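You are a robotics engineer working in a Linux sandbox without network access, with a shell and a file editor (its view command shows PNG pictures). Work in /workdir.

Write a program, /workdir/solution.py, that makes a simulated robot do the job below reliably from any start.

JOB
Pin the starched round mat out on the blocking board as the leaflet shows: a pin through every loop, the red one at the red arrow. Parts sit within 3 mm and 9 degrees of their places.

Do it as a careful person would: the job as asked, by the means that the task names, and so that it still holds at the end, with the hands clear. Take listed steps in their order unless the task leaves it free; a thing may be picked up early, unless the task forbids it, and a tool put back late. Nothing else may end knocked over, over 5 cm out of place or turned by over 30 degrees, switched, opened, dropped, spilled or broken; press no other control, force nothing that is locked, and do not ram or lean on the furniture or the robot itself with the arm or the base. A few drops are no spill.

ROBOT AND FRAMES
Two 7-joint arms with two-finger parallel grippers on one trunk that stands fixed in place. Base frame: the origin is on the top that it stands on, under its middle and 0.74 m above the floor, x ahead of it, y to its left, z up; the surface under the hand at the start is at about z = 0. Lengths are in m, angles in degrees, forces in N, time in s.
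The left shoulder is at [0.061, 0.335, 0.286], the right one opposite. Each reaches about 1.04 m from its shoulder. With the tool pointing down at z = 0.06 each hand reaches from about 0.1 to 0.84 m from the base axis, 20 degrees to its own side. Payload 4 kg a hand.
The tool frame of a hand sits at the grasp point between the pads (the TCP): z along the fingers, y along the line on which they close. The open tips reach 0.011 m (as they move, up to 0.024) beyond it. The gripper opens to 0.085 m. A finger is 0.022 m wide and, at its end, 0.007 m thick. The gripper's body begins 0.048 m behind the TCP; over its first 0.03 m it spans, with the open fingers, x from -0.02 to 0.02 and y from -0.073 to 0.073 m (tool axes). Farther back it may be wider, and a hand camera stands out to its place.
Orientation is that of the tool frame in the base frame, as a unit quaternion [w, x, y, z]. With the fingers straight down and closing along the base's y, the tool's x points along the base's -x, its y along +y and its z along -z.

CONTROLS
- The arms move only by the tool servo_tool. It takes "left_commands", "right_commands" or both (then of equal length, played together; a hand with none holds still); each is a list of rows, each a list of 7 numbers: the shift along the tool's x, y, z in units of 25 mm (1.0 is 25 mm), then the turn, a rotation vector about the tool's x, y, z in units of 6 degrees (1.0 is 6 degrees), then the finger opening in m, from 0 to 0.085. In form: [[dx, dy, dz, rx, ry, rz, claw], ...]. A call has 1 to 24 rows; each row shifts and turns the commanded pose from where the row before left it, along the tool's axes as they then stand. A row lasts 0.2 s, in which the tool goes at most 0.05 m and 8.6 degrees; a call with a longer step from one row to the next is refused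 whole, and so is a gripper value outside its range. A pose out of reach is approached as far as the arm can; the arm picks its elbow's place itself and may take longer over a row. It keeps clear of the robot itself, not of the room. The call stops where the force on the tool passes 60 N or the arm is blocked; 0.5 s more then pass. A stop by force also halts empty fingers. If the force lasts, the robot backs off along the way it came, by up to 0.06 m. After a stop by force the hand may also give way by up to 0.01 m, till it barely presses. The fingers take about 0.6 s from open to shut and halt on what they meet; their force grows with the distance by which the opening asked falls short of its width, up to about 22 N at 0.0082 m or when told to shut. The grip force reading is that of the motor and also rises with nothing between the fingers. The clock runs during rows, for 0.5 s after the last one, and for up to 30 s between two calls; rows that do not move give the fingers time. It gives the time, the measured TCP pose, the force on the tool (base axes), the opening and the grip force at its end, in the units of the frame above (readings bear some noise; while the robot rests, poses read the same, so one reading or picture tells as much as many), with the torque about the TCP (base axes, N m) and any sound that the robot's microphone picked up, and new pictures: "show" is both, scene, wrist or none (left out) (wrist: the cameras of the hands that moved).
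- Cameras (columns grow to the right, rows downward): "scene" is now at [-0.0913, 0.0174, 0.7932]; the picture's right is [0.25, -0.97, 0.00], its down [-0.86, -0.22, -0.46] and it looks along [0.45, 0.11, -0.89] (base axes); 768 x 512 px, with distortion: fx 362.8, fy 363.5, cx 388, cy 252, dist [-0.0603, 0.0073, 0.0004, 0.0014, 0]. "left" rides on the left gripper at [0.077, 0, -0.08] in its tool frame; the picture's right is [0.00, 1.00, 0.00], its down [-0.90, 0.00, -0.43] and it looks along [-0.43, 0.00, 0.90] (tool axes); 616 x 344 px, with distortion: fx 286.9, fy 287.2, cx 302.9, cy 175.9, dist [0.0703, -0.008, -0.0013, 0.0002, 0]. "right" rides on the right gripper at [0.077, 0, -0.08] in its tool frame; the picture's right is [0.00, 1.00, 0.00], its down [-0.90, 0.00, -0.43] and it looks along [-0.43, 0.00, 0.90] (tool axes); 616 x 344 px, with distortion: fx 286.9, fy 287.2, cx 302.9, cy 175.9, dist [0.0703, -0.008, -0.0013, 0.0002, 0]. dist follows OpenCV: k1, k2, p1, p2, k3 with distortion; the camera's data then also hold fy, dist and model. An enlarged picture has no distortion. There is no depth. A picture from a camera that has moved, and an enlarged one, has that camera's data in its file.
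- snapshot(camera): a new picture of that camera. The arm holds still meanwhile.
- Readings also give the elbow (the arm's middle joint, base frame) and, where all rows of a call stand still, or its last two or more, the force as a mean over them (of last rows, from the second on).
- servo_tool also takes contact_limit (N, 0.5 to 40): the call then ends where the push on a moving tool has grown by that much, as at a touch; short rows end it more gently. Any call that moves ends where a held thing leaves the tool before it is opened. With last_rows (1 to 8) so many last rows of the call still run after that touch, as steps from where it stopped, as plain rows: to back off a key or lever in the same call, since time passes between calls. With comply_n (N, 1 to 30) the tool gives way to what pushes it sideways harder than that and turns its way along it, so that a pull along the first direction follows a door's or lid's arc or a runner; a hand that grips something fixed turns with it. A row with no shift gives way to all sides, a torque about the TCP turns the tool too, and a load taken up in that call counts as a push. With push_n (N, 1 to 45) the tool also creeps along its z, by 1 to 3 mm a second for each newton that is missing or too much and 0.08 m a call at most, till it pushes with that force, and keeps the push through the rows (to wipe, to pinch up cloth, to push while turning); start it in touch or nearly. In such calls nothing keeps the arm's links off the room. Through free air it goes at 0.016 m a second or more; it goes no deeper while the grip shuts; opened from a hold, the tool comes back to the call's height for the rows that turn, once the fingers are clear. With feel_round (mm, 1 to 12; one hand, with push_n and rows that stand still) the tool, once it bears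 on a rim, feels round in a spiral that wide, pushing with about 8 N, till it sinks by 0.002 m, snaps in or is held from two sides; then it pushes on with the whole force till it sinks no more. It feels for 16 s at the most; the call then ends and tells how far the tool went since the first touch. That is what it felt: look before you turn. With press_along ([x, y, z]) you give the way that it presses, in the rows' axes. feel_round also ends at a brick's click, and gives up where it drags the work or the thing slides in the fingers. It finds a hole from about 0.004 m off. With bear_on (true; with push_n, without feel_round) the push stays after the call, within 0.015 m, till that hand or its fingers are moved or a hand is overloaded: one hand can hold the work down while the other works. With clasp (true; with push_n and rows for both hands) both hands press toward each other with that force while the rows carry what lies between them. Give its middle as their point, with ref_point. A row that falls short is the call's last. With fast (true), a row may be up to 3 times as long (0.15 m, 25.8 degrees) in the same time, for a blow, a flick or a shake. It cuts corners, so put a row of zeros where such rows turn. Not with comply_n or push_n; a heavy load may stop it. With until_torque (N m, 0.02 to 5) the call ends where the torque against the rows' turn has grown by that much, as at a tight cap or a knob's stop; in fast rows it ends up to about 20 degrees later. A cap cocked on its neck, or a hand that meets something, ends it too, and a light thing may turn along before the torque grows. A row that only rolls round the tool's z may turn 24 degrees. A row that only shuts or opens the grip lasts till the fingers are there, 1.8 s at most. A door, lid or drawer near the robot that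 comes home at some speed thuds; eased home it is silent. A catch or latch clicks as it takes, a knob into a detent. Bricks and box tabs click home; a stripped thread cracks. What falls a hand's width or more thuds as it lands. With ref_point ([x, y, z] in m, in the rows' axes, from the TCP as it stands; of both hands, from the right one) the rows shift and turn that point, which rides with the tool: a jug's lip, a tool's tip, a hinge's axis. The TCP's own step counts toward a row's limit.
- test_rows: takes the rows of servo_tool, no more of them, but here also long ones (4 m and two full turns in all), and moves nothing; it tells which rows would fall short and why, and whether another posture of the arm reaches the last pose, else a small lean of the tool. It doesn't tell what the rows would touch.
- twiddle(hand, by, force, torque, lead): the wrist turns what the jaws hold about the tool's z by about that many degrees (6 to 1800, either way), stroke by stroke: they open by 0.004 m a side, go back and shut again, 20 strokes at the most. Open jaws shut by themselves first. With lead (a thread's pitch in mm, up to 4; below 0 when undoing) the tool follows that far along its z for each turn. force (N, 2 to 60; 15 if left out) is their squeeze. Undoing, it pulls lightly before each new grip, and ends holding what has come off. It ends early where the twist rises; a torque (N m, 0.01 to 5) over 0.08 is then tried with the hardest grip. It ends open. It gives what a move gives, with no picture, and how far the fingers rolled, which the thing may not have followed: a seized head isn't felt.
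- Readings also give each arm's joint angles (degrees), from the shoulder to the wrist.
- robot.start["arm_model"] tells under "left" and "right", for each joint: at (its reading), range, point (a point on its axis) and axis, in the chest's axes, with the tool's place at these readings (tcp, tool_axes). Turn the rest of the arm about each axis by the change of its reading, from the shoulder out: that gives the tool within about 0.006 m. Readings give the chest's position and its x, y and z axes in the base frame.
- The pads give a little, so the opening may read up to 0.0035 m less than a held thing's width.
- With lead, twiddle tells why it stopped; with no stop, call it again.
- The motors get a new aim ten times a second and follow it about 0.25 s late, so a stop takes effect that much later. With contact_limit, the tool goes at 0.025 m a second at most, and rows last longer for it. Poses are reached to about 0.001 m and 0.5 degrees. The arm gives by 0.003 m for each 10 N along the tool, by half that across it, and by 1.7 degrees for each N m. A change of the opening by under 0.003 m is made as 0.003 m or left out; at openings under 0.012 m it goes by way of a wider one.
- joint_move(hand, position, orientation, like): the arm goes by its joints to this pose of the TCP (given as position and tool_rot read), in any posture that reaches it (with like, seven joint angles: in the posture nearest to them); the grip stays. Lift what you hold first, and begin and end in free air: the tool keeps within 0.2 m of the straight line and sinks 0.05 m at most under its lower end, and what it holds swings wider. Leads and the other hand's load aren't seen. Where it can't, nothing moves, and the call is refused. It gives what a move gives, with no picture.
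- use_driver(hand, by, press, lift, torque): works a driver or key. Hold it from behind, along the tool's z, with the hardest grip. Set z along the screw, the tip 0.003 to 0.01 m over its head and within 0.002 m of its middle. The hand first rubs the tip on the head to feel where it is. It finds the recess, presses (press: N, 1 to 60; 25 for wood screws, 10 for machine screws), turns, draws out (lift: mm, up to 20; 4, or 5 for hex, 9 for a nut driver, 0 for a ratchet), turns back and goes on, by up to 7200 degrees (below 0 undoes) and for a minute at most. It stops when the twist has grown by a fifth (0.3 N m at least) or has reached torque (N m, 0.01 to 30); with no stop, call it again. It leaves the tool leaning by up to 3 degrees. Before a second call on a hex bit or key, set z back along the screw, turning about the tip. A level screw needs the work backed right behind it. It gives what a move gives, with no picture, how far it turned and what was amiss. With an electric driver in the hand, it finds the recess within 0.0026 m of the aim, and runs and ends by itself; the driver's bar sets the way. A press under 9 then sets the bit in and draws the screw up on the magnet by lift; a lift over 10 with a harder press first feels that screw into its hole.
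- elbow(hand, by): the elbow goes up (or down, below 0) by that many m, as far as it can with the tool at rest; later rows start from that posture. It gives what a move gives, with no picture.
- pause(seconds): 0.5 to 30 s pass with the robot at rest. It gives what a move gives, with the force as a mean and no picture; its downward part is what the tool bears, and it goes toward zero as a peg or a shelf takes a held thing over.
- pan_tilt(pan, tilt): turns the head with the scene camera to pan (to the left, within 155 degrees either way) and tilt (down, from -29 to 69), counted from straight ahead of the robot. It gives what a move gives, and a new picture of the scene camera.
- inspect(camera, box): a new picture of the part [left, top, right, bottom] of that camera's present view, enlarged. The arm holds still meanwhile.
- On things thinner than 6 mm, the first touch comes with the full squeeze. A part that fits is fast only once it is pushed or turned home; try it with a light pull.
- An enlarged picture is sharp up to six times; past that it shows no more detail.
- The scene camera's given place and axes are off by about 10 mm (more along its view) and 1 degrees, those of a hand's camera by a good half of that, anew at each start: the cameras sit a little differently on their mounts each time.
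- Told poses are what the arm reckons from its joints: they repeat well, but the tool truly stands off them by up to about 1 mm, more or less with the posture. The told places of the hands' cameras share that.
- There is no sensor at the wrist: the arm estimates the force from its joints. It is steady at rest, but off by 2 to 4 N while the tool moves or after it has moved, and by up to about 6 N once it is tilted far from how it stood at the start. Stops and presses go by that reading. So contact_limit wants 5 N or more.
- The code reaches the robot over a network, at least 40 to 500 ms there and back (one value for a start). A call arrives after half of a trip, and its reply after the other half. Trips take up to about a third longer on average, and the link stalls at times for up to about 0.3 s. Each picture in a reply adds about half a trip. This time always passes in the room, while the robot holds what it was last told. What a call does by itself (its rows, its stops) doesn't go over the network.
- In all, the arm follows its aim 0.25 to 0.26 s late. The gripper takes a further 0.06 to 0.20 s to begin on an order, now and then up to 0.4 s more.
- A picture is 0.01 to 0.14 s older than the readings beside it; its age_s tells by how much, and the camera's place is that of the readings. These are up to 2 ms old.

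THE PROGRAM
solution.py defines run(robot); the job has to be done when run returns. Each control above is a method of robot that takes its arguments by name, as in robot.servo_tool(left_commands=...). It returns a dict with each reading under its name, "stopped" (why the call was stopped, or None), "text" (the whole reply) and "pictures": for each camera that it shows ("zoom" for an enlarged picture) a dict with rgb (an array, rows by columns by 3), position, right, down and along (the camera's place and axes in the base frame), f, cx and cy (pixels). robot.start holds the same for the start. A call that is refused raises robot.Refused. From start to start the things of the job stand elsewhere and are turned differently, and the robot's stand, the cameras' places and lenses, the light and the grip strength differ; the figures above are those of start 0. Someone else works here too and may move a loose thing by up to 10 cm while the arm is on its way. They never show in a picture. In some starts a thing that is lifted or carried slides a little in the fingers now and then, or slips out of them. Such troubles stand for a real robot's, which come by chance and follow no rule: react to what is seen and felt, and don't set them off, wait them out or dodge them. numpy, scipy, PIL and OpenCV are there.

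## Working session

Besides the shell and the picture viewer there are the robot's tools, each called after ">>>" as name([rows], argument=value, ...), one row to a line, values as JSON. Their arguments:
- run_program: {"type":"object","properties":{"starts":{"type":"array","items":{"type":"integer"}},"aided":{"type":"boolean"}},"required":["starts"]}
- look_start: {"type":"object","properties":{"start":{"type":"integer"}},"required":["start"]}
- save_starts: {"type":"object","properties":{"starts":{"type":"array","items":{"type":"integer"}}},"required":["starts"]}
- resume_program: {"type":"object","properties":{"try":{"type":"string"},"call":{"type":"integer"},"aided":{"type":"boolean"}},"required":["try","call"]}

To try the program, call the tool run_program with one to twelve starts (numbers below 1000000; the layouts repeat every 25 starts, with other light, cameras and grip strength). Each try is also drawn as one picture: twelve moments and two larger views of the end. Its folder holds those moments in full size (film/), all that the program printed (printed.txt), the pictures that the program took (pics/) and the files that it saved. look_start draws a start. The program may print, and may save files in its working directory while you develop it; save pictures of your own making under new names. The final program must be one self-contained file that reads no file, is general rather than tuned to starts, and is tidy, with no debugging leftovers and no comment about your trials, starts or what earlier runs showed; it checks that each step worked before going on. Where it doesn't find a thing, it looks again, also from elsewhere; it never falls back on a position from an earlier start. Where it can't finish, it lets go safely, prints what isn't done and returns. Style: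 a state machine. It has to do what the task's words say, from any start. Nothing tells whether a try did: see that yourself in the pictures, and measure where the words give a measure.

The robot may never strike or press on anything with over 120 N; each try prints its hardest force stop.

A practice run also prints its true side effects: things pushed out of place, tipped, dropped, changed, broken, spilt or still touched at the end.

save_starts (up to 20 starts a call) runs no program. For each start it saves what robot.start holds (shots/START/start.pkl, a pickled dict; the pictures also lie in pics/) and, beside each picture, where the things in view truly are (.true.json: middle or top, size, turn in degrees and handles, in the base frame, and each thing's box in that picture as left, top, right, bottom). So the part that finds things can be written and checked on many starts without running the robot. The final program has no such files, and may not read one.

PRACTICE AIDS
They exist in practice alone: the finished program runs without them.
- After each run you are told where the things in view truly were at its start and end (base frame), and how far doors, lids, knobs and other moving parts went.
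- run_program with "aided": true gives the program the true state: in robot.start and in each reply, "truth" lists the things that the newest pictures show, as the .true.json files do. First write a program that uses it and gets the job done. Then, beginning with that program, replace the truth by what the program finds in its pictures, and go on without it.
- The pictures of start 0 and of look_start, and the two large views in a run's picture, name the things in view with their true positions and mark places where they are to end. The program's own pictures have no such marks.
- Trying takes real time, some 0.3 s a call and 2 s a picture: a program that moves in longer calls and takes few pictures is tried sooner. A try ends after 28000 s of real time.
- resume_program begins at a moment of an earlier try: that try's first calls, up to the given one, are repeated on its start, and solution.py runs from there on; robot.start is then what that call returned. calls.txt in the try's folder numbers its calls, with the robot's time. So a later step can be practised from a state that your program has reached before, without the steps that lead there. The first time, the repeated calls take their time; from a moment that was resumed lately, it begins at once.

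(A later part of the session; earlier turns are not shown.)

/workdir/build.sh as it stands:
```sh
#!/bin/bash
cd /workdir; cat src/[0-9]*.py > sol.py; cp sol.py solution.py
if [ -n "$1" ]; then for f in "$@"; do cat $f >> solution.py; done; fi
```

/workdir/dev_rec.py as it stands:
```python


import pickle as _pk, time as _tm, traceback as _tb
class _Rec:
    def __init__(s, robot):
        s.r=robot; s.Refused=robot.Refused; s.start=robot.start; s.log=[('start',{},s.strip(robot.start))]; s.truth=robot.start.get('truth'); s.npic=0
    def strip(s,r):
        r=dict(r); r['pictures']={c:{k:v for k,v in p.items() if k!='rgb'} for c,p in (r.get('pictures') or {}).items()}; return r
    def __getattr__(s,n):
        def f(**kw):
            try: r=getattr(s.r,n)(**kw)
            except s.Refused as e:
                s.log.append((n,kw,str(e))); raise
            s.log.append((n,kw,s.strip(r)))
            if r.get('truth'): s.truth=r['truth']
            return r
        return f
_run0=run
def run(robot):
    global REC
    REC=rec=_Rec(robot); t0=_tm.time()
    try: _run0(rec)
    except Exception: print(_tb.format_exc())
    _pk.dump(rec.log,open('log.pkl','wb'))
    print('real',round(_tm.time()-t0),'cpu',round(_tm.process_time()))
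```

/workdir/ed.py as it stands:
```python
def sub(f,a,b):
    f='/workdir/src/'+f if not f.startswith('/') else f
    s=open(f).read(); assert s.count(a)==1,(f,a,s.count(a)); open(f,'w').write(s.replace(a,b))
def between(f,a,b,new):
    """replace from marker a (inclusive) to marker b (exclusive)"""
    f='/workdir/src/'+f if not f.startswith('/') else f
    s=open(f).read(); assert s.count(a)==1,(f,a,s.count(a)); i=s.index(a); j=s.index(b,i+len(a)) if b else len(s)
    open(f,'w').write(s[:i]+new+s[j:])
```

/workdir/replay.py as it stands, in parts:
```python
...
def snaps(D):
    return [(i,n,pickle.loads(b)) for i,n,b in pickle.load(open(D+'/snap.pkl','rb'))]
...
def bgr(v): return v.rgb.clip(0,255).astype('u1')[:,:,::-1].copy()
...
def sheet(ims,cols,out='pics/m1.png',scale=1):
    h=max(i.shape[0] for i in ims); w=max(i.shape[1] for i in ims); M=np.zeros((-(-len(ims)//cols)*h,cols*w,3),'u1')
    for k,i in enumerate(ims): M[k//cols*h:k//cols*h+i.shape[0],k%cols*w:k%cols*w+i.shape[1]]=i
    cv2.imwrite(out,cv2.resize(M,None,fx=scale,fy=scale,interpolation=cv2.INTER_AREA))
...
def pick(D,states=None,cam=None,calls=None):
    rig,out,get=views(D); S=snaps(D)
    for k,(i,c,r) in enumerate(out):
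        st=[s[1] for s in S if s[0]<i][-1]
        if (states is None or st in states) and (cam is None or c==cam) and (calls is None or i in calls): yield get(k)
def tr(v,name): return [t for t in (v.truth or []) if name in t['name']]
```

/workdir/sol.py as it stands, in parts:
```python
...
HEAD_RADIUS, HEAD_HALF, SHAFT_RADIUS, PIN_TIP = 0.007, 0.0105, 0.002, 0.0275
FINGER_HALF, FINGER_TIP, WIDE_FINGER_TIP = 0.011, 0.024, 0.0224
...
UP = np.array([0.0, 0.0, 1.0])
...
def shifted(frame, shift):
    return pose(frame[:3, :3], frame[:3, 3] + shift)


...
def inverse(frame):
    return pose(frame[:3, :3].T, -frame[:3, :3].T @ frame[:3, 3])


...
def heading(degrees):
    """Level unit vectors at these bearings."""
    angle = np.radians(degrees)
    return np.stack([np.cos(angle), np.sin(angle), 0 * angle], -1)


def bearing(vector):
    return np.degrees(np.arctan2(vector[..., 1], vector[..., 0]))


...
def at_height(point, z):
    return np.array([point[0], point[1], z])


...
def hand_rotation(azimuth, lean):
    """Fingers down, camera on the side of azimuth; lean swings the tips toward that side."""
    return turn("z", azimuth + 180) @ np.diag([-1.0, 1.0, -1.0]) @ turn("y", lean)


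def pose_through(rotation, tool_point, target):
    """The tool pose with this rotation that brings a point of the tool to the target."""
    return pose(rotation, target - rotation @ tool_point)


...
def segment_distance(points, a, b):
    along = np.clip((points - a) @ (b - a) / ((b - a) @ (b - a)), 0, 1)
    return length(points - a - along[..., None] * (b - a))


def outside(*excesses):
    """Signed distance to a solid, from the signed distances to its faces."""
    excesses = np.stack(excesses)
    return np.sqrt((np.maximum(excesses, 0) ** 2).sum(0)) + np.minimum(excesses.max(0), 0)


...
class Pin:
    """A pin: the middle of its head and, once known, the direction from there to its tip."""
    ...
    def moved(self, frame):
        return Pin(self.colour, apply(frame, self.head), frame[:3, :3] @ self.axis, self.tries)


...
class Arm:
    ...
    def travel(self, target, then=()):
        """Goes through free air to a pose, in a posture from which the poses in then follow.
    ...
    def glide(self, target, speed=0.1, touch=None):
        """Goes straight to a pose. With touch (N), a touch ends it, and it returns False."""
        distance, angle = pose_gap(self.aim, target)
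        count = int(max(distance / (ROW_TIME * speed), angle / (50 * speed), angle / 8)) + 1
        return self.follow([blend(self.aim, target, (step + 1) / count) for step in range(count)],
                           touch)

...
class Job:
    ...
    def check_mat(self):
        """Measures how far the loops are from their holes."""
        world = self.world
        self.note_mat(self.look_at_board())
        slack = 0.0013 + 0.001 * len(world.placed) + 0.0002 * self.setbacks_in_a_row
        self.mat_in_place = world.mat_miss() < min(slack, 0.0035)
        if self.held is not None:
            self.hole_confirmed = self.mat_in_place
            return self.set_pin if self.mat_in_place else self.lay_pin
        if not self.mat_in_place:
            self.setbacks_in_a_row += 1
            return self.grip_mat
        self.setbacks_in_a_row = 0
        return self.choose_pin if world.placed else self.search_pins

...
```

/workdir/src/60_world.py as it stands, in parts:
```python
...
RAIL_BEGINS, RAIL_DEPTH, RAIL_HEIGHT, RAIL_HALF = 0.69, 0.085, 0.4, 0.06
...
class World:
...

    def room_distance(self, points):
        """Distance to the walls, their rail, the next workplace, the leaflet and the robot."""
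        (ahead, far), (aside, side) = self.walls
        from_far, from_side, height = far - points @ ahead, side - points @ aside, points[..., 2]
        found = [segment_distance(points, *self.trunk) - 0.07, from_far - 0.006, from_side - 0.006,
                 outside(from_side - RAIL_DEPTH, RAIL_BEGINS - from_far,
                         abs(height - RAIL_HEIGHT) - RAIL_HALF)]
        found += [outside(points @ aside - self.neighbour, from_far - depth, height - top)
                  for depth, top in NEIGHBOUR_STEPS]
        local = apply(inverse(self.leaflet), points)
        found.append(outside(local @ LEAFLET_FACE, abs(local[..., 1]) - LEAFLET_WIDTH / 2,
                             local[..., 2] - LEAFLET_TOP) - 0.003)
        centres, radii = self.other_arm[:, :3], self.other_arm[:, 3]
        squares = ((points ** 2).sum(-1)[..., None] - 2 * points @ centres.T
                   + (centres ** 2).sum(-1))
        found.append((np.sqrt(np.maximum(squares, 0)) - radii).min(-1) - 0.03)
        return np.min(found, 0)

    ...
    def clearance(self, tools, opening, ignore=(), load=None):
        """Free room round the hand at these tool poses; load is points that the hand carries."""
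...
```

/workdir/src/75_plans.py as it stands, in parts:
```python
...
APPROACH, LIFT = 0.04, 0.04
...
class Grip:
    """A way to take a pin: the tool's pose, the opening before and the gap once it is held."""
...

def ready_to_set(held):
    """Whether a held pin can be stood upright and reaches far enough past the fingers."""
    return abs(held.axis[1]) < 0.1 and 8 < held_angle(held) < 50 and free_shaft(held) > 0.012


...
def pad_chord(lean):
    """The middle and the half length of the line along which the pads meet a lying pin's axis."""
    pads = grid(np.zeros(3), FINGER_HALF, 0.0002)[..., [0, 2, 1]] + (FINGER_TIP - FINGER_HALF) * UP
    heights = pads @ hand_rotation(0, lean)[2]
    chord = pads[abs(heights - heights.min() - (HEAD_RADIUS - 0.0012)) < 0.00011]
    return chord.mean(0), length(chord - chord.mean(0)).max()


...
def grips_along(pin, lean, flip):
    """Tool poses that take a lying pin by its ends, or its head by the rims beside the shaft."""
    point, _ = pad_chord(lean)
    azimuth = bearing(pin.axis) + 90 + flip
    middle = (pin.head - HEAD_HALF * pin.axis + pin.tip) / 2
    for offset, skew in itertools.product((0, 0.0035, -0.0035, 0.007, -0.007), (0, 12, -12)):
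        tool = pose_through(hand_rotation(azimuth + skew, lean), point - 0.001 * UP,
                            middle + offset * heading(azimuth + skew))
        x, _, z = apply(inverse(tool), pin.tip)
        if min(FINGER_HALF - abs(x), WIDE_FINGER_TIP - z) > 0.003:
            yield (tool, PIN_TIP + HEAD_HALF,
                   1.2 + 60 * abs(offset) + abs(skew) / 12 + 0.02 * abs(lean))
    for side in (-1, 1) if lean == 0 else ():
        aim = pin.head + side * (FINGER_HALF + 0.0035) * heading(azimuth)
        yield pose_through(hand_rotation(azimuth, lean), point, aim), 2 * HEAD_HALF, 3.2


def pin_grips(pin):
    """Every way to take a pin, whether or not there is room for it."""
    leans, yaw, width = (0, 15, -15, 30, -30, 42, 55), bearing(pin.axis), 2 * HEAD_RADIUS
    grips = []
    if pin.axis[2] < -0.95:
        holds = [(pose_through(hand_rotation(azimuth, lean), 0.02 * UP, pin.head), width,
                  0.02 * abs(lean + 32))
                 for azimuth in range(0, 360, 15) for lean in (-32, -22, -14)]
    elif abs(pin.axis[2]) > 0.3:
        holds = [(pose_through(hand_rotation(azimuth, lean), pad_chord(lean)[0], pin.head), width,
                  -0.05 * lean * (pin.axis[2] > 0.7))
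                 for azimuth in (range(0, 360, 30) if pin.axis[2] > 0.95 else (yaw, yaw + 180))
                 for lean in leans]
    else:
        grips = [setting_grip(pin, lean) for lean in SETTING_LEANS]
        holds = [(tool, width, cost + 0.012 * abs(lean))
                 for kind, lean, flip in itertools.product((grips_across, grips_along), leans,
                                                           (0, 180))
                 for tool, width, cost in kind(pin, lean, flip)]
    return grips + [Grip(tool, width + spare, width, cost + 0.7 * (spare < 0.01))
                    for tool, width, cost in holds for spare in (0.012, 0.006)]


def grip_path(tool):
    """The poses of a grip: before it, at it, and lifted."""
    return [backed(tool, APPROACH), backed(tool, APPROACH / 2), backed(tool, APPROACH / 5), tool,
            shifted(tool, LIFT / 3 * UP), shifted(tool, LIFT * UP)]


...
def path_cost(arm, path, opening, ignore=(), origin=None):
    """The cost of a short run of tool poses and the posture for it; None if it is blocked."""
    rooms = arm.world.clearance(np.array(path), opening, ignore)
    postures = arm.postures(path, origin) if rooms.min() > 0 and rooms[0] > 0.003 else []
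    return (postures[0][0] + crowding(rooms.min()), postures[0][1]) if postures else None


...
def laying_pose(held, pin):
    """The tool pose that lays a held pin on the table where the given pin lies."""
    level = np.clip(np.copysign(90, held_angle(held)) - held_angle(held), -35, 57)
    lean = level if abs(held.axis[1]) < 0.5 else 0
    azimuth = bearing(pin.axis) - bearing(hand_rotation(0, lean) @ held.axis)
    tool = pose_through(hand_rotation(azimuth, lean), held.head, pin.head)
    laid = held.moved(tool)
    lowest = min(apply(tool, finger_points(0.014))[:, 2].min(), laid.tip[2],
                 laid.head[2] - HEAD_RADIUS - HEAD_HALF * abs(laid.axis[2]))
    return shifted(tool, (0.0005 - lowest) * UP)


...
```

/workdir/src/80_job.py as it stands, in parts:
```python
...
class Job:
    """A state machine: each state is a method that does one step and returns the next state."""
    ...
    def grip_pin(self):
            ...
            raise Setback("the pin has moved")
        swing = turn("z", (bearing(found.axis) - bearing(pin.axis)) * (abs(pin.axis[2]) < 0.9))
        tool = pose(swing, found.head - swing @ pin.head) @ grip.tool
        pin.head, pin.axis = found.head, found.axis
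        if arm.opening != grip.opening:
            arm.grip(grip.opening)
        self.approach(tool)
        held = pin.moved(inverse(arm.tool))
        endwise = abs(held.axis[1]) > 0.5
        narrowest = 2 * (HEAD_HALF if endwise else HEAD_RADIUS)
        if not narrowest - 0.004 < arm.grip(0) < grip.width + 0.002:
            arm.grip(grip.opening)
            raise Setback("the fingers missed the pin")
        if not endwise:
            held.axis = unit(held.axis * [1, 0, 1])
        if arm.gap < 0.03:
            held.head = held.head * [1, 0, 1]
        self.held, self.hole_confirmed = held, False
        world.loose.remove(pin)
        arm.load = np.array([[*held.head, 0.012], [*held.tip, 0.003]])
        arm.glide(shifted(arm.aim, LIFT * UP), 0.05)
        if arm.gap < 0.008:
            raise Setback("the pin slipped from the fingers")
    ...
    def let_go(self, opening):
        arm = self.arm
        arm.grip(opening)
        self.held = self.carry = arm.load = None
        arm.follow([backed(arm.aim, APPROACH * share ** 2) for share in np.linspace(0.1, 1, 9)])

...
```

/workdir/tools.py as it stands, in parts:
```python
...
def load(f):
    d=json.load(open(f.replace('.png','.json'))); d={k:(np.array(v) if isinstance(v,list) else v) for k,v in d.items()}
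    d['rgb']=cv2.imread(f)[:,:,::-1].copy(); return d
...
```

View /tmp/a.png

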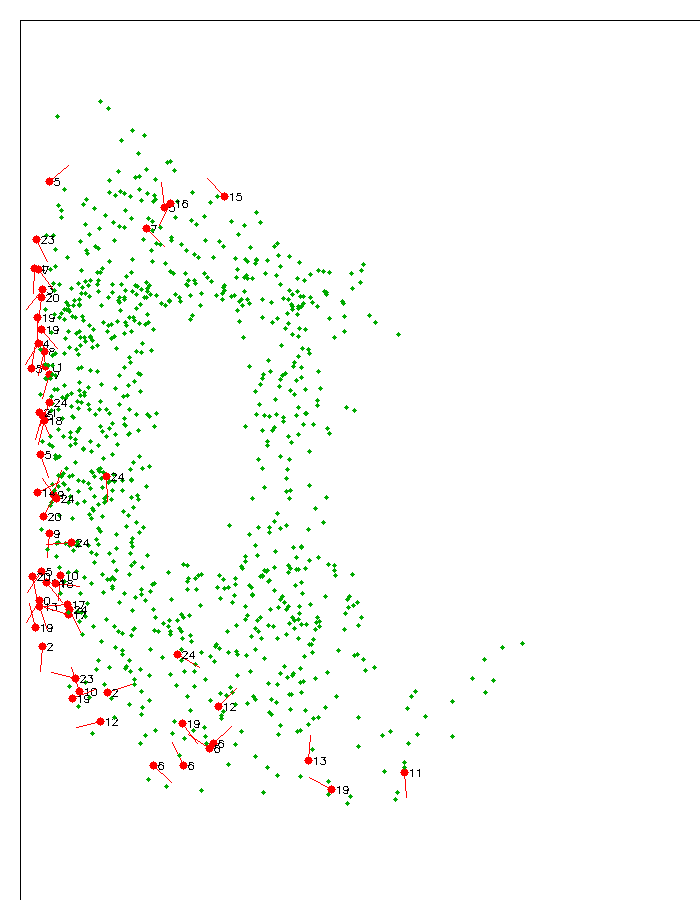

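```bash
cd /workdir && export OMP_NUM_THREADS=1 OPENBLAS_NUM_THREADS=1 && cp -r src src_bak_015 && python - <<'EOF'
from ed import *
sub('75_plans.py','''def pin_grips(pin):''','''def grips_askew(pin, lean, flip):
    """Tool poses that close at a slant on a lying pin, which turns or wedges between the pads."""
    point, half = pad_chord(lean)
    for skew, share in itertools.product((-60, -45, -30, -15, 15, 30, 45, 60), (0, 0.6, -0.6)):
        rotation = hand_rotation(bearing(pin.axis) + flip + skew, lean)
        closing, slant = rotation[:, 1], rotation[:, 1] @ pin.axis
        head = HEAD_HALF * abs(slant) + HEAD_RADIUS * np.sqrt(1 - slant ** 2)
        low, *_, high = sorted([-head, head, PIN_TIP * slant])
        middle = pin.head + (low + high) / 2 * closing + share * half * np.cross(closing, UP)
        yield pose_through(rotation, point, middle), high - low, 3.5 + abs(skew) / 30 + abs(share)


def pin_grips(pin):''')
sub('75_plans.py','''                 for kind, lean, flip in itertools.product((grips_across, grips_along), leans,
                                                           (0, 180))
''','''                 for kind in (grips_across, grips_along, grips_askew)
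                 for lean, flip in itertools.product(leans, (0, 180))
''')
EOF
./build.sh; time python moved.py 40; python - <<'EOF'
import numpy as np
np.set_printoptions(suppress=True,linewidth=150)
R=np.load('/tmp/moved.npy'); B=R[R[:,1]==0]; print('st side far lx ly foot thing ang'); print(np.c_[B[:,0],B[:,2:8]*1000,B[:,8]].round().astype(int))
EOF
```

```text
1000 unreachable 30 wall 24 gap 5 foot 2 thing 1
st side far lx ly foot thing ang
[[   0   18  528 -336  178  244  123  150]
 [   2   20  570 -353  174  222  126  176]
 [   4   13  226  -27  152  515  138  179]
 [   4   16  294  -95  149  451  118  149]
 [   5   19  502 -287  123  292   98  147]
 [   5   10  317 -102  131  439  104   -9]
 [   5   18  395 -180  123  370   96 -160]
 [   5   27  147   68  112  583  152  -49]
 [   5   20  360 -145  121  397   94  164]
 [   5  132  170   44    8  530  101    7]
 [   6  172  662 -464   48   60  165   56]
 [   6  148  678 -480   71   69  181   27]
 [   7   17  227  -15  116  593  112 -143]
 [   8   22  301 -107  141  545   90  168]
 [  11   23  315 -102  165  545  141    7]
 [  13   18  534 -324  187  252  117 -161]
 [  14   16  429 -228  145  311  128  -64]
 [  14   24  512 -311  136  243  131 -142]
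 [  15  186  161   53   12  518  100   44]
 [  16  137  167   37   10  536   95  154]
 [  18   22  364 -136  135  375   85  166]
 [  19   14  552 -356  162  242  135   14]
 [  19   19  281  -85  164  455  109 -141]
 [  19   16  271  -75  168  466  112  179]
 [  20   11  506 -311  183  470  124 -168]
 [  20   20  252  -57  180  589  114  173]
 [  21   18  357 -135  119  507  110 -156]
 [  23   15  199    1  150  519  120 -153]
 [  24   33  435 -215   16  249   61   34]
 [  24   79  415 -195  -30  241   17 -177]]
real	1m51.532s
user	3m31.329s
sys	0m2.908s
```

```bash
cd /workdir && export OMP_NUM_THREADS=1 OPENBLAS_NUM_THREADS=1 && python - <<'EOF'
from ed import *
sub('75_plans.py','"""Tool poses that take a lying pin by its ends, or its head by the rims beside the shaft."""','"""Tool poses that take a lying pin by its ends."""')
sub('75_plans.py','''    for side in (-1, 1) if lean == 0 else ():
        aim = pin.head + side * (FINGER_HALF + 0.0035) * heading(azimuth)
        yield pose_through(hand_rotation(azimuth, lean), point, aim), 2 * HEAD_HALF, 3.2
''','''

def grips_by_rims(pin, lean, flip):
    """Tool poses that take a lying pin's head by its two faces, beside the shaft."""
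    point, half = pad_chord(lean)
    offsets = [half + 0.0035, -half - 0.0035] if lean == 0 else []
    if lean >= 30:
        offsets = [-half - 0.003 / np.sin(np.radians(lean))]
    for offset, skew in itertools.product(offsets, (0, 15, -15)):
        azimuth = bearing(pin.axis) + 90 + flip + skew
        ahead = heading(azimuth)
        aim = pin.head + (offset + HEAD_HALF * pin.axis @ ahead) * ahead
        yield (pose_through(hand_rotation(azimuth, lean), point, aim),
               2 * HEAD_HALF + 0.0002 * abs(skew), 3.2 + abs(skew) / 6)
''')
sub('75_plans.py','(grips_across, grips_along, grips_askew)','(grips_across, grips_along, grips_by_rims, grips_askew)')
sub('60_world.py','''        found = [segment_distance(points, *self.trunk) - 0.07, from_far - 0.006, from_side - 0.006,
                 outside(from_side - RAIL_DEPTH, RAIL_BEGINS - from_far,
                         abs(height - RAIL_HEIGHT) - RAIL_HALF)]
''','''        found = [segment_distance(points, *self.trunk) - 0.07,
                 outside(from_side - RAIL_DEPTH, RAIL_BEGINS - from_far,
                         abs(height - RAIL_HEIGHT) - RAIL_HALF)]
        found += [self.free_reach(*wall) - points @ wall[0] for wall in self.walls]
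''')
sub('60_world.py','''    def room_distance(self, points):''','''    def free_reach(self, outward, distance):
        """How far it is surely free toward a wall: nearly up to it, or as far as a pin lies."""
        reaches = [pin.head @ outward + HEAD_RADIUS for pin in self.loose if pin.axis is not None]
        return max([distance - 0.006, *reaches])

    def room_distance(self, points):''')
EOF
./build.sh; time python moved.py 40; cat > movedrep.py <<'EOF'
import numpy as np
np.set_printoptions(suppress=True,linewidth=150)
R=np.load('/tmp/moved.npy'); B=R[R[:,1]==0]; print('st side far lx ly foot thing ang'); print(np.c_[B[:,0],B[:,2:8]*1000,B[:,8]].round().astype(int))
EOF
python movedrep.py
```

```text
1000 unreachable 15 wall 9 gap 4 foot 2 thing 1
st side far lx ly foot thing ang
[[   0   18  528 -336  178  244  123  150]
 [   2   20  570 -353  174  222  126  176]
 [   4   16  294  -95  149  451  118  149]
 [   5   19  502 -287  123  292   98  147]
 [   5  132  170   44    8  530  101    7]
 [   6  172  662 -464   48   60  165   56]
 [   6  148  678 -480   71   69  181   27]
 [   7   17  227  -15  116  593  112 -143]
 [  14   16  429 -228  145  311  128  -64]
 [  15  186  161   53   12  518  100   44]
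 [  16  137  167   37   10  536   95  154]
 [  19   14  552 -356  162  242  135   14]
 [  20   11  506 -311  183  470  124 -168]
 [  23   15  199    1  150  519  120 -153]
 [  24   79  415 -195  -30  241   17 -177]]
real	1m44.874s
user	3m18.049s
sys	0m3.009s
```

```bash
cd /workdir && export OMP_NUM_THREADS=1 OPENBLAS_NUM_THREADS=1 && python - <<'EOF'
from ed import *
sub('60_world.py','return max([distance - 0.006, *reaches])','return np.clip(max(reaches, default=0), distance - 0.006, distance + 0.004)')
sub('80_job.py','''        endwise = abs(held.axis[1]) > 0.5
        narrowest = 2 * (HEAD_HALF if endwise else HEAD_RADIUS)
''','''        narrowest = 2 * (HEAD_HALF if held_endwise(held) else HEAD_RADIUS)
''')
sub('80_job.py','''        if not endwise:
''','''        if abs(held.axis[1]) < 0.2:
''')
sub('75_plans.py','lean = level if abs(held.axis[1]) < 0.5 else 0','lean = 0 if held_endwise(held) else level')
sub('75_plans.py','''def ready_to_set(held):''','''def held_endwise(held):
    return abs(held.axis[1]) > 0.93


def ready_to_set(held):''')
EOF
cat > dev_grips.py <<'EOF'


_rng=np.random.default_rng(5); _usable0=usable_grips; _lay0=Job.lay_pin; _F={'n':0,'forced':False,'wall':False}
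def usable_grips(arm,pin,hole):
    if pin.axis[2]<-0.5 or _F['forced']:
        r=_usable0(arm,pin,hole)
        if _F['wall']: print('   at wall',round((arm.world.walls[1][1]-pin.head@arm.world.walls[1][0])*1e3,1),'ang',round(bearing(pin.axis)),'options',len(r))
        _F['forced']=_F['wall']=False; return r
    _F['n']+=1; wall=_F['n']%3==0
    kind=grips_by_rims if wall or _F['n']%6==1 else grips_askew
    G=[(l,Grip(t,w+0.012,w,c)) for l in ((55,) if wall else (0,15,-15,30,42,55)) for f in (0,180) for t,w,c in kind(pin,l,f) if not wall or c<3.3]
    out=[]
    for k in _rng.permutation(len(G)):
        l,g=G[k]
        if arm.world.clearance(g.tool,g.opening,[pin])>0.003 and path_cost(arm,grip_path(g.tool),g.opening,[pin]): out.append(g)
        if len(out)==1:
            h=pin.moved(inverse(g.tool)); print(kind.__name__,'lean',l,'skew',round(np.degrees(np.arcsin(abs(h.axis[1])))),'head',(h.head*1e3).round(),end=' ')
            _F['forced']=True; _F['wall']=wall; return out
    return _usable0(arm,pin,hole)
def lay_pin(self):
    arm,w=self.arm,self.world
    if _F['forced']: print('gap',arm.gap)
    if not _F['wall']: return _lay0(self)
    (A,far),(S,side)=w.walls; held=self.held
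    for d in (0.36,0.32,0.4,0.28,0.44):
        T=pose_through(hand_rotation(bearing(S),55),held.head,A*(far-d)+S*(side-0.022)+0.008*UP)
        if path_cost(arm,[shifted(T,LIFT*UP),T],arm.gap+0.03) and arm.travel(shifted(T,LIFT*UP),[T]): break
    else: return _lay0(self)
    arm.glide(T,0.02,touch=5); arm.glide(shifted(T,0.03*S),0.005,touch=5)
    laid=held.moved(arm.tool); print('   wall true-est mm',round((laid.head@S+HEAD_RADIUS-side)*1e3,1))
    arm.glide(shifted(arm.aim,-0.001*S-0.001*UP),0.01)
    self.pin=Pin(held.colour,at_height(laid.head,HEAD_RADIUS),heading(bearing(laid.axis)),tries=0); w.loose.append(self.pin)
    self.let_go(arm.gap+0.008)
    return self.inspect_pin
Job.lay_pin=lay_pin
EOF
./build.sh dev_grips.py dev_rec.py dev_trace.py; python -c "import solution"
```

```text
(no output)
```

>>> run_program(starts=[100,103,107,108], aided=true)

```text
start 100: the program ran to its end; ended at 932 s after 568 calls; force stops 0; side effects: none; picture: runs/016_start100/film.png
truly, at the start (base frame, m): blocking board middle [0.348, 0.105, 0.01], turned 169.0 degrees; starched round mat middle [0.265, -0.139, 0.048], turned -74.0 degrees; red blocking pin middle [0.339, 0.304, 0.007], turned 105.0 degrees; blue blocking pin middle [0.37, 0.449, 0.007], turned 5.0 degrees; blue blocking pin middle [0.424, 0.304, 0.007], turned 133.0 degrees; blue blocking pin middle [0.43, 0.488, 0.007], turned -14.0 degrees; blue blocking pin middle [0.415, 0.356, 0.024], turned 90.0 degrees; blue blocking pin middle [0.5, 0.473, 0.007], turned 98.0 degrees; blue blocking pin middle [0.475, 0.299, 0.007], turned -49.0 degrees; blue blocking pin middle [0.248, 0.491, 0.007], turned 13.0 degrees; blue blocking pin middle [0.255, 0.298, 0.007], turned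 58.0 degrees; blue blocking pin middle [0.335, 0.396, 0.024], turned 90.0 degrees; pin block middle [0.375, 0.375, 0.01], turned -90.0 degrees; leaflet middle [0.629, 0.126, 0.133], turned -92.0 degrees
truly, at the end (base frame, m): blocking board middle [0.348, 0.105, 0.01], turned 169.0 degrees; starched round mat middle [0.349, 0.107, 0.022], turned -82.0 degrees; red blocking pin middle [0.329, 0.003, 0.026], turned -57.0 degrees; blue blocking pin middle [0.393, 0.011, 0.026], turned -40.0 degrees; blue blocking pin middle [0.44, 0.056, 0.026], turned 175.0 degrees; blue blocking pin middle [0.304, 0.199, 0.026], turned -146.0 degrees; blue blocking pin middle [0.452, 0.118, 0.026], turned 25.0 degrees; blue blocking pin middle [0.273, 0.033, 0.026], turned -132.0 degrees; blue blocking pin middle [0.257, 0.155, 0.026], turned -145.0 degrees; blue blocking pin middle [0.424, 0.176, 0.026], turned -75.0 degrees; blue blocking pin middle [0.367, 0.207, 0.026], turned -125.0 degrees; blue blocking pin middle [0.245, 0.092, 0.026], turned 30.0 degrees; wooden peg middle [0.345, -0.47, 0.058], turned 90.0 degrees; wooden peg middle [0.395, -0.47, 0.058], turned 90.0 degrees; wooden peg middle [0.345, -0.52, 0.058], turned 90.0 degrees; pin block middle [0.375, 0.375, 0.01], turned -90.0 degrees
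grips_by_rims lean 0 skew 90 head [15.  0. 18.] gap 0.0208
grips_askew lean 15 skew 15 head [-7.  0. 19.] gap 0.014
grips_askew lean -15 skew 45 head [-7.  4. 23.] gap 0.0136
grips_askew lean 15 skew 45 head [ 7. -4. 23.] gap 0.0136
grips_by_rims lean 30 skew 75 head [ 4.  0. 26.] gap 0.0228
grips_askew lean 42 skew 30 head [-4. -1. 22.] gap 0.014
grips_by_rims lean 55 skew 90 head [-2.  0. 27.] gap 0.0208
   wall true-est mm -1.4
   at wall 11.3 ang -178 options 4
grips_askew lean -15 skew 60 head [ 7.  6. 19.] gap 0.0244
Done: the mat is pinned out.
real 869 cpu 37

start 103: the program ran to its end; ended at 1141 s after 621 calls; force stops 0; side effects: none; picture: runs/016_start103/film.png
truly, at the start (base frame, m): blocking board middle [0.348, 0.148, 0.01], turned -92.0 degrees; starched round mat middle [0.25, -0.128, 0.048], turned -52.0 degrees; red blocking pin middle [0.335, 0.354, 0.024], turned 90.0 degrees; blue blocking pin middle [0.386, 0.457, 0.007], turned -135.0 degrees; blue blocking pin middle [0.412, 0.323, 0.007], turned -73.0 degrees; blue blocking pin middle [0.44, 0.466, 0.007], turned 150.0 degrees; blue blocking pin middle [0.415, 0.356, 0.024], turned 90.0 degrees; blue blocking pin middle [0.54, 0.414, 0.007], turned -52.0 degrees; blue blocking pin middle [0.494, 0.345, 0.007], turned 170.0 degrees; blue blocking pin middle [0.182, 0.396, 0.007], turned 35.0 degrees; blue blocking pin middle [0.345, 0.312, 0.007], turned -70.0 degrees; blue blocking pin middle [0.329, 0.474, 0.007], turned 35.0 degrees; pin block middle [0.375, 0.375, 0.01], turned -90.0 degrees; leaflet middle [0.63, 0.165, 0.133], turned -90.0 degrees
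truly, at the end (base frame, m): blocking board middle [0.348, 0.148, 0.01], turned -92.0 degrees; starched round mat middle [0.348, 0.148, 0.022], turned -56.0 degrees; red blocking pin middle [0.452, 0.144, 0.026], turned 65.0 degrees; blue blocking pin middle [0.43, 0.084, 0.026], turned -5.0 degrees; blue blocking pin middle [0.383, 0.246, 0.026], turned -176.0 degrees; blue blocking pin middle [0.265, 0.212, 0.026], turned -145.0 degrees; blue blocking pin middle [0.312, 0.05, 0.026], turned 41.0 degrees; blue blocking pin middle [0.261, 0.089, 0.026], turned -74.0 degrees; blue blocking pin middle [0.319, 0.247, 0.026], turned -152.0 degrees; blue blocking pin middle [0.377, 0.048, 0.026], turned -68.0 degrees; blue blocking pin middle [0.243, 0.151, 0.026], turned -95.0 degrees; blue blocking pin middle [0.433, 0.206, 0.026], turned -170.0 degrees; wooden peg middle [0.345, -0.47, 0.058], turned 90.0 degrees; wooden peg middle [0.395, -0.47, 0.058], turned 90.0 degrees; wooden peg middle [0.345, -0.52, 0.058], turned 90.0 degrees; pin block middle [0.374, 0.374, 0.01], turned -90.0 degrees
grips_by_rims lean 42 skew 75 head [-1. -0. 25.] gap 0.0227
grips_askew lean 0 skew 60 head [ 7. -6. 18.] gap 0.0245
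grips_askew lean -15 skew 45 head [-7.  4. 23.] gap 0.0137
grips_askew lean 55 skew 45 head [-5. -4. 22.] gap 0.014
grips_by_rims lean 30 skew 75 head [ 8. -0. 28.] grip_pin: the fingers missed the pin
grips_askew lean 0 skew 30 head [ 7.  1. 18.] gap 0.014
grips_askew lean 55 skew 60 head [-5.  6. 22.] gap 0.014
grips_askew lean 0 skew 15 head [ 7.  0. 18.] gap 0.0137
Done: the mat is pinned out.
real 1026 cpu 49

start 107: the program ran to its end; ended at 1370 s after 725 calls; force stops 0; side effects: none; picture: runs/016_start107/film.png
truly, at the start (base frame, m): blocking board middle [0.296, 0.367, 0.01], turned -78.0 degrees; starched round mat middle [0.327, 0.115, 0.048], turned -104.0 degrees; red blocking pin middle [0.265, 0.571, 0.007], turned -50.0 degrees; blue blocking pin middle [0.361, 0.711, 0.007], turned 118.0 degrees; blue blocking pin middle [0.325, 0.604, 0.024], turned 90.0 degrees; blue blocking pin middle [0.391, 0.705, 0.007], turned 169.0 degrees; blue blocking pin middle [0.412, 0.562, 0.007], turned -82.0 degrees; blue blocking pin middle [0.455, 0.644, 0.007], turned -1.0 degrees; blue blocking pin middle [0.459, 0.616, 0.007], turned 106.0 degrees; blue blocking pin middle [0.055, 0.625, 0.007], turned 42.0 degrees; blue blocking pin middle [0.066, 0.469, 0.007], turned 127.0 degrees; blue blocking pin middle [0.182, 0.625, 0.007], turned 44.0 degrees; drying stand middle [0.327, 0.115, 0.023], turned 65.0 degrees; wooden peg middle [0.345, -0.22, 0.058], turned 90.0 degrees; wooden peg middle [0.295, -0.22, 0.058], turned 90.0 degrees; steel spindle middle [0.4, -0.245, 0.059], turned 90.0 degrees
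truly, at the end (base frame, m): blocking board middle [0.296, 0.367, 0.01], turned -78.0 degrees; starched round mat middle [0.297, 0.367, 0.022], turned -115.0 degrees; red blocking pin middle [0.399, 0.387, 0.026], turned 5.0 degrees; blue blocking pin middle [0.201, 0.41, 0.026], turned -56.0 degrees; blue blocking pin middle [0.308, 0.47, 0.026], turned 125.0 degrees; blue blocking pin middle [0.609, 0.681, 0.007], turned 174.0 degrees; blue blocking pin middle [0.195, 0.345, 0.026], turned -68.0 degrees; blue blocking pin middle [0.348, 0.276, 0.026], turned -15.0 degrees; blue blocking pin middle [0.366, 0.443, 0.026], turned -105.0 degrees; blue blocking pin middle [0.226, 0.29, 0.026], turned -98.0 degrees; blue blocking pin middle [0.285, 0.263, 0.026], turned -60.0 degrees; blue blocking pin middle [0.245, 0.457, 0.026], turned -35.0 degrees; wooden peg middle [0.295, -0.27, 0.058], turned 90.0 degrees; wooden peg middle [0.345, -0.27, 0.058], turned 90.0 degrees; wooden peg middle [0.295, -0.22, 0.058], turned 90.0 degrees; wooden peg middle [0.345, -0.22, 0.058], turned 90.0 degrees
grips_by_rims lean 0 skew 90 head [-14.   0.  18.] gap 0.0208
grips_askew lean 0 skew 60 head [ 7. -6. 18.] gap 0.0245
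grips_askew lean 0 skew 45 head [ 0.  4. 18.] gap 0.024
grips_askew lean 15 skew 15 head [ 0. -0. 21.] gap 0.0135
grips_askew lean 42 skew 15 head [-4.  0. 22.] gap 0.014
grips_askew lean -15 skew 45 head [ 7. -4. 19.] gap 0.0145
inspect_pin: the pin is no longer there
grip_pin: there is no room to grip the pin
grip_pin: there is no room to grip the pin
grip_pin: there is no room to grip the pin
grip_pin: there is no room to grip the pin
grip_pin: there is no room to grip the pin
grip_pin: there is no room to grip the pin
grip_pin: there is no room to grip the pin
grip_pin: there is no room to grip the pin
grip_pin: there is no room to grip the pin
grip_pin: there is no room to grip the pin
grip_pin: there is no room to grip the pin
grip_pin: there is no room to grip the pin
grip_pin: there is no room to grip the pin
grip_pin: there is no room to grip the pin
grip_pin: there is no room to grip the pin
grip_pin: there is no room to grip the pin
Not done: hole 9 from the arrow has no blue pin; the last check was not made
real 1190 cpu 86

start 108: the program ran to its end; ended at 1246 s after 743 calls; force stops 0; side effects: none; picture: runs/016_start108/film.png
truly, at the start (base frame, m): blocking board middle [0.278, 0.029, 0.01], turned 41.0 degrees; starched round mat middle [0.133, -0.14, 0.048], turned -127.0 degrees; red blocking pin middle [0.373, 0.203, 0.007], turned -98.0 degrees; blue blocking pin middle [0.513, 0.263, 0.007], turned -55.0 degrees; blue blocking pin middle [0.445, 0.197, 0.024], turned 45.0 degrees; blue blocking pin middle [0.511, 0.293, 0.007], turned 36.0 degrees; blue blocking pin middle [0.419, 0.141, 0.007], turned 87.0 degrees; blue blocking pin middle [0.586, 0.217, 0.007], turned -52.0 degrees; blue blocking pin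 middle [0.496, 0.066, 0.007], turned 13.0 degrees; blue blocking pin middle [0.367, 0.316, 0.007], turned -129.0 degrees; blue blocking pin middle [0.325, 0.295, 0.007], turned 21.0 degrees; blue blocking pin middle [0.446, 0.255, 0.024], turned 45.0 degrees; leaflet middle [0.494, -0.135, 0.133], turned -135.0 degrees; pin block middle [0.46, 0.212, 0.01], turned -135.0 degrees
truly, at the end (base frame, m): blocking board middle [0.278, 0.029, 0.01], turned 41.0 degrees; starched round mat middle [0.278, 0.03, 0.022], turned -139.0 degrees; red blocking pin middle [0.209, 0.107, 0.026], turned -25.0 degrees; blue blocking pin middle [0.379, 0.006, 0.026], turned -145.0 degrees; blue blocking pin middle [0.374, 0.071, 0.026], turned 28.0 degrees; blue blocking pin middle [0.288, -0.075, 0.026], turned -45.0 degrees; blue blocking pin middle [0.346, -0.049, 0.026], turned -65.0 degrees; blue blocking pin middle [0.268, 0.133, 0.043], turned 15.0 degrees; blue blocking pin middle [0.182, -0.012, 0.026], turned -67.0 degrees; blue blocking pin middle [0.176, 0.052, 0.026], turned -175.0 degrees; blue blocking pin middle [0.332, 0.119, 0.026], turned -16.0 degrees; blue blocking pin middle [0.225, -0.06, 0.026], turned -5.0 degrees; leaflet middle [0.494, -0.135, 0.133], turned -135.0 degrees; pin block middle [0.455, 0.211, 0.01], turned -134.0 degrees; drying stand middle [0.133, -0.139, 0.023], turned 43.0 degrees
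grips_by_rims lean 42 skew 75 head [ 3.  0. 29.] grip_pin: the fingers missed the pin
inspect_pin: the pin is no longer there
grips_askew lean 15 skew 15 head [-7.  0. 19.] gap 0.0136
grips_askew lean 0 skew 45 head [ 0.  4. 18.] gap 0.0136
grips_askew lean 15 skew 15 head [ 0. -0. 21.] gap 0.0136
grips_by_rims lean 0 skew 90 head [15.  0. 18.] gap 0.0206
grips_askew lean 15 skew 15 head [ 0. -0. 21.] gap 0.014
lay_pin: stopped in row 3 (left hand): the held thing left the tool; the commanded pose is now the measured one
grips_askew lean 42 skew 15 head [-4.  0. 22.] gap 0.0136
grips_askew lean 0 skew 15 head [ 7.  0. 18.] gap 0.0136
grips_by_rims lean 30 skew 75 head [ 4.  0. 26.] gap 0.0224
grips_askew lean 30 skew 45 head [-5.  4. 21.] gap 0.014
set_pin: stopped in row 9 (left hand): the held thing left the tool; the commanded pose is now the measured one
inspect_pin: how the pin lies does not show
inspect_pin: how the pin lies does not show
Not done: the pin in hole 9 is not fully down
real 1168 cpu 59
```

```bash
cd /workdir && export OMP_NUM_THREADS=1 OPENBLAS_NUM_THREADS=1 && tail -32 runs/016_start108/trace.txt; grep -n -B7 -A3 "no longer" runs/016_start107/trace.txt; python - <<'EOF'
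from replay import *
from sol import *
D='runs/016_start108'
S=snaps(D); k=max(j for j,s in enumerate(S) if s[1]=='search_pins')
for i,n,d in S[k:]: print(i,n,d['pin'])
V=list(pick(D,cam='left',calls=range(S[k][0],2000)))
ims=[]
for v in V:
    im=bgr(v); cv2.putText(im,f'{v.call} {v.state}',(5,25),0,.9,(255,255,255),2); ims.append(im)
    print(v.call,[(t['centre'],t['yaw'],t['tilt']) for t in tr(v,'blocking pin') if t['tilt']>3])
sheet(ims[:16],4,'/tmp/a.png',0.6)
EOF
```

```text
[635] t=1038.7 set_pin
   loop_shows True
   find_hole [-0.7 -1.2  0. ]
   fit_held_pin (array([0., 0., 0.]), np.float64(0.0))
[646] t=1060.3 insert
[650] t=1068.2 check_pin
   standing_height 1.0
[651] t=1068.2 inspect_pin
[655] t=1074.1 grip_pin
[663] t=1087.5 set_pin
   SETBACK stopped in row 9 (left hand): the held thing left the tool; the commanded pose is now the measured one
[664] t=1089.9 recover
[666] t=1092.3 search_pins
[672] t=1100.7 inspect_pin
   SETBACK how the pin lies does not show
[681] t=1121.2 recover
[681] t=1121.2 inspect_pin
   SETBACK how the pin lies does not show
[692] t=1148.5 recover
[692] t=1148.5 inspect_pin
[704] t=1179.6 grip_pin
[713] t=1195.0 set_pin
   loop_shows True
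   find_hole [ 0.6 -0.4  0. ]
   fit_held_pin (array([0., 0., 0.]), np.float64(0.0))
[721] t=1206.2 insert
[725] t=1214.6 check_pin
   standing_height None
[726] t=1214.6 press_pin
[737] t=1235.9 check_all
   mat_error 1.07
[741] t=1240.5 recover
111-   loop_shows True
112-   find_hole [ 0.4 -0.5  0. ]
113-   fit_held_pin (array([0., 0., 0.]), np.float64(0.0))
114-[505] t=898.8 insert
115-[509] t=907.1 check_pin
116-   standing_height 0.3
117-[510] t=907.1 inspect_pin
118:   SETBACK the pin is no longer there
119-[516] t=915.2 recover
120-[516] t=915.2 search_pins
121-[522] t=923.4 inspect_pin
666 search_pins {'colour': 'blue', 'head': array([0.5788598 , 0.21095329, 0.00699036]), 'axis': array([7.85137270e-01, 6.19321691e-01, 3.31612620e-04]), 'tries': 1}
672 inspect_pin {'colour': 'blue', 'head': array([0.49900016, 0.26767288, 0.007     ]), 'axis': None, 'tries': 0}
681 recover {'colour': 'blue', 'head': array([0.49880886, 0.26491015, 0.007     ]), 'axis': None, 'tries': 1}
681 inspect_pin {'colour': 'blue', 'head': array([0.49880886, 0.26491015, 0.007     ]), 'axis': None, 'tries': 1}
692 recover {'colour': 'blue', 'head': array([0.49828824, 0.26516717, 0.007     ]), 'axis': None, 'tries': 2}
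692 inspect_pin {'colour': 'blue', 'head': array([0.49828824, 0.26516717, 0.007     ]), 'axis': None, 'tries': 2}
704 grip_pin {'colour': 'blue', 'head': array([0.49888022, 0.26588089, 0.01082735]), 'axis': array([ 0.0077369 ,  0.05604697, -0.99839816]), 'tries': 3}
713 set_pin {'colour': 'blue', 'head': array([0.49881802, 0.26734492, 0.01084372]), 'axis': array([-0.01201139,  0.00928774, -0.99988473]), 'tries': 3}
721 insert {'colour': 'blue', 'head': array([0.49881802, 0.26734492, 0.01084372]), 'axis': array([-0.01201139,  0.00928774, -0.99988473]), 'tries': 3}
725 check_pin {'colour': 'blue', 'head': array([0.49881802, 0.26734492, 0.01084372]), 'axis': array([-0.01201139,  0.00928774, -0.99988473]), 'tries': 3}
726 press_pin {'colour': 'blue', 'head': array([0.49881802, 0.26734492, 0.01084372]), 'axis': array([-0.01201139,  0.00928774, -0.99988473]), 'tries': 3}
737 check_all {'colour': 'blue', 'head': array([0.49881802, 0.26734492, 0.01084372]), 'axis': array([-0.01201139,  0.00928774, -0.99988473]), 'tries': 3}
741 recover {'colour': 'blue', 'head': array([0.49881802, 0.26734492, 0.01084372]), 'axis': array([-0.01201139,  0.00928774, -0.99988473]), 'tries': 3}
672 [([0.499, 0.266, 0.019], -75.0, 180)]
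674 [([0.499, 0.266, 0.019], -75.0, 180)]
681 [([0.499, 0.266, 0.019], -75.0, 180)]
687 [([0.499, 0.266, 0.019], -75.0, 180)]
692 [([0.499, 0.266, 0.019], -75.0, 180)]
697 [([0.499, 0.266, 0.019], -75.0, 180)]
704 [([0.499, 0.266, 0.019], -75.0, 180)]
707 [([0.499, 0.266, 0.019], -75.0, 180)]
718 [([0.248, 0.167, 0.094], 15.0, 180)]
721 [([0.269, 0.133, 0.067], 15.0, 180)]
726 [([0.268, 0.133, 0.043], 15.0, 180)]
731 [([0.268, 0.133, 0.043], 15.0, 180)]
739 [([0.268, 0.133, 0.043], 15.0, 180)]
741 [([0.268, 0.133, 0.043], 15.0, 180)]
```

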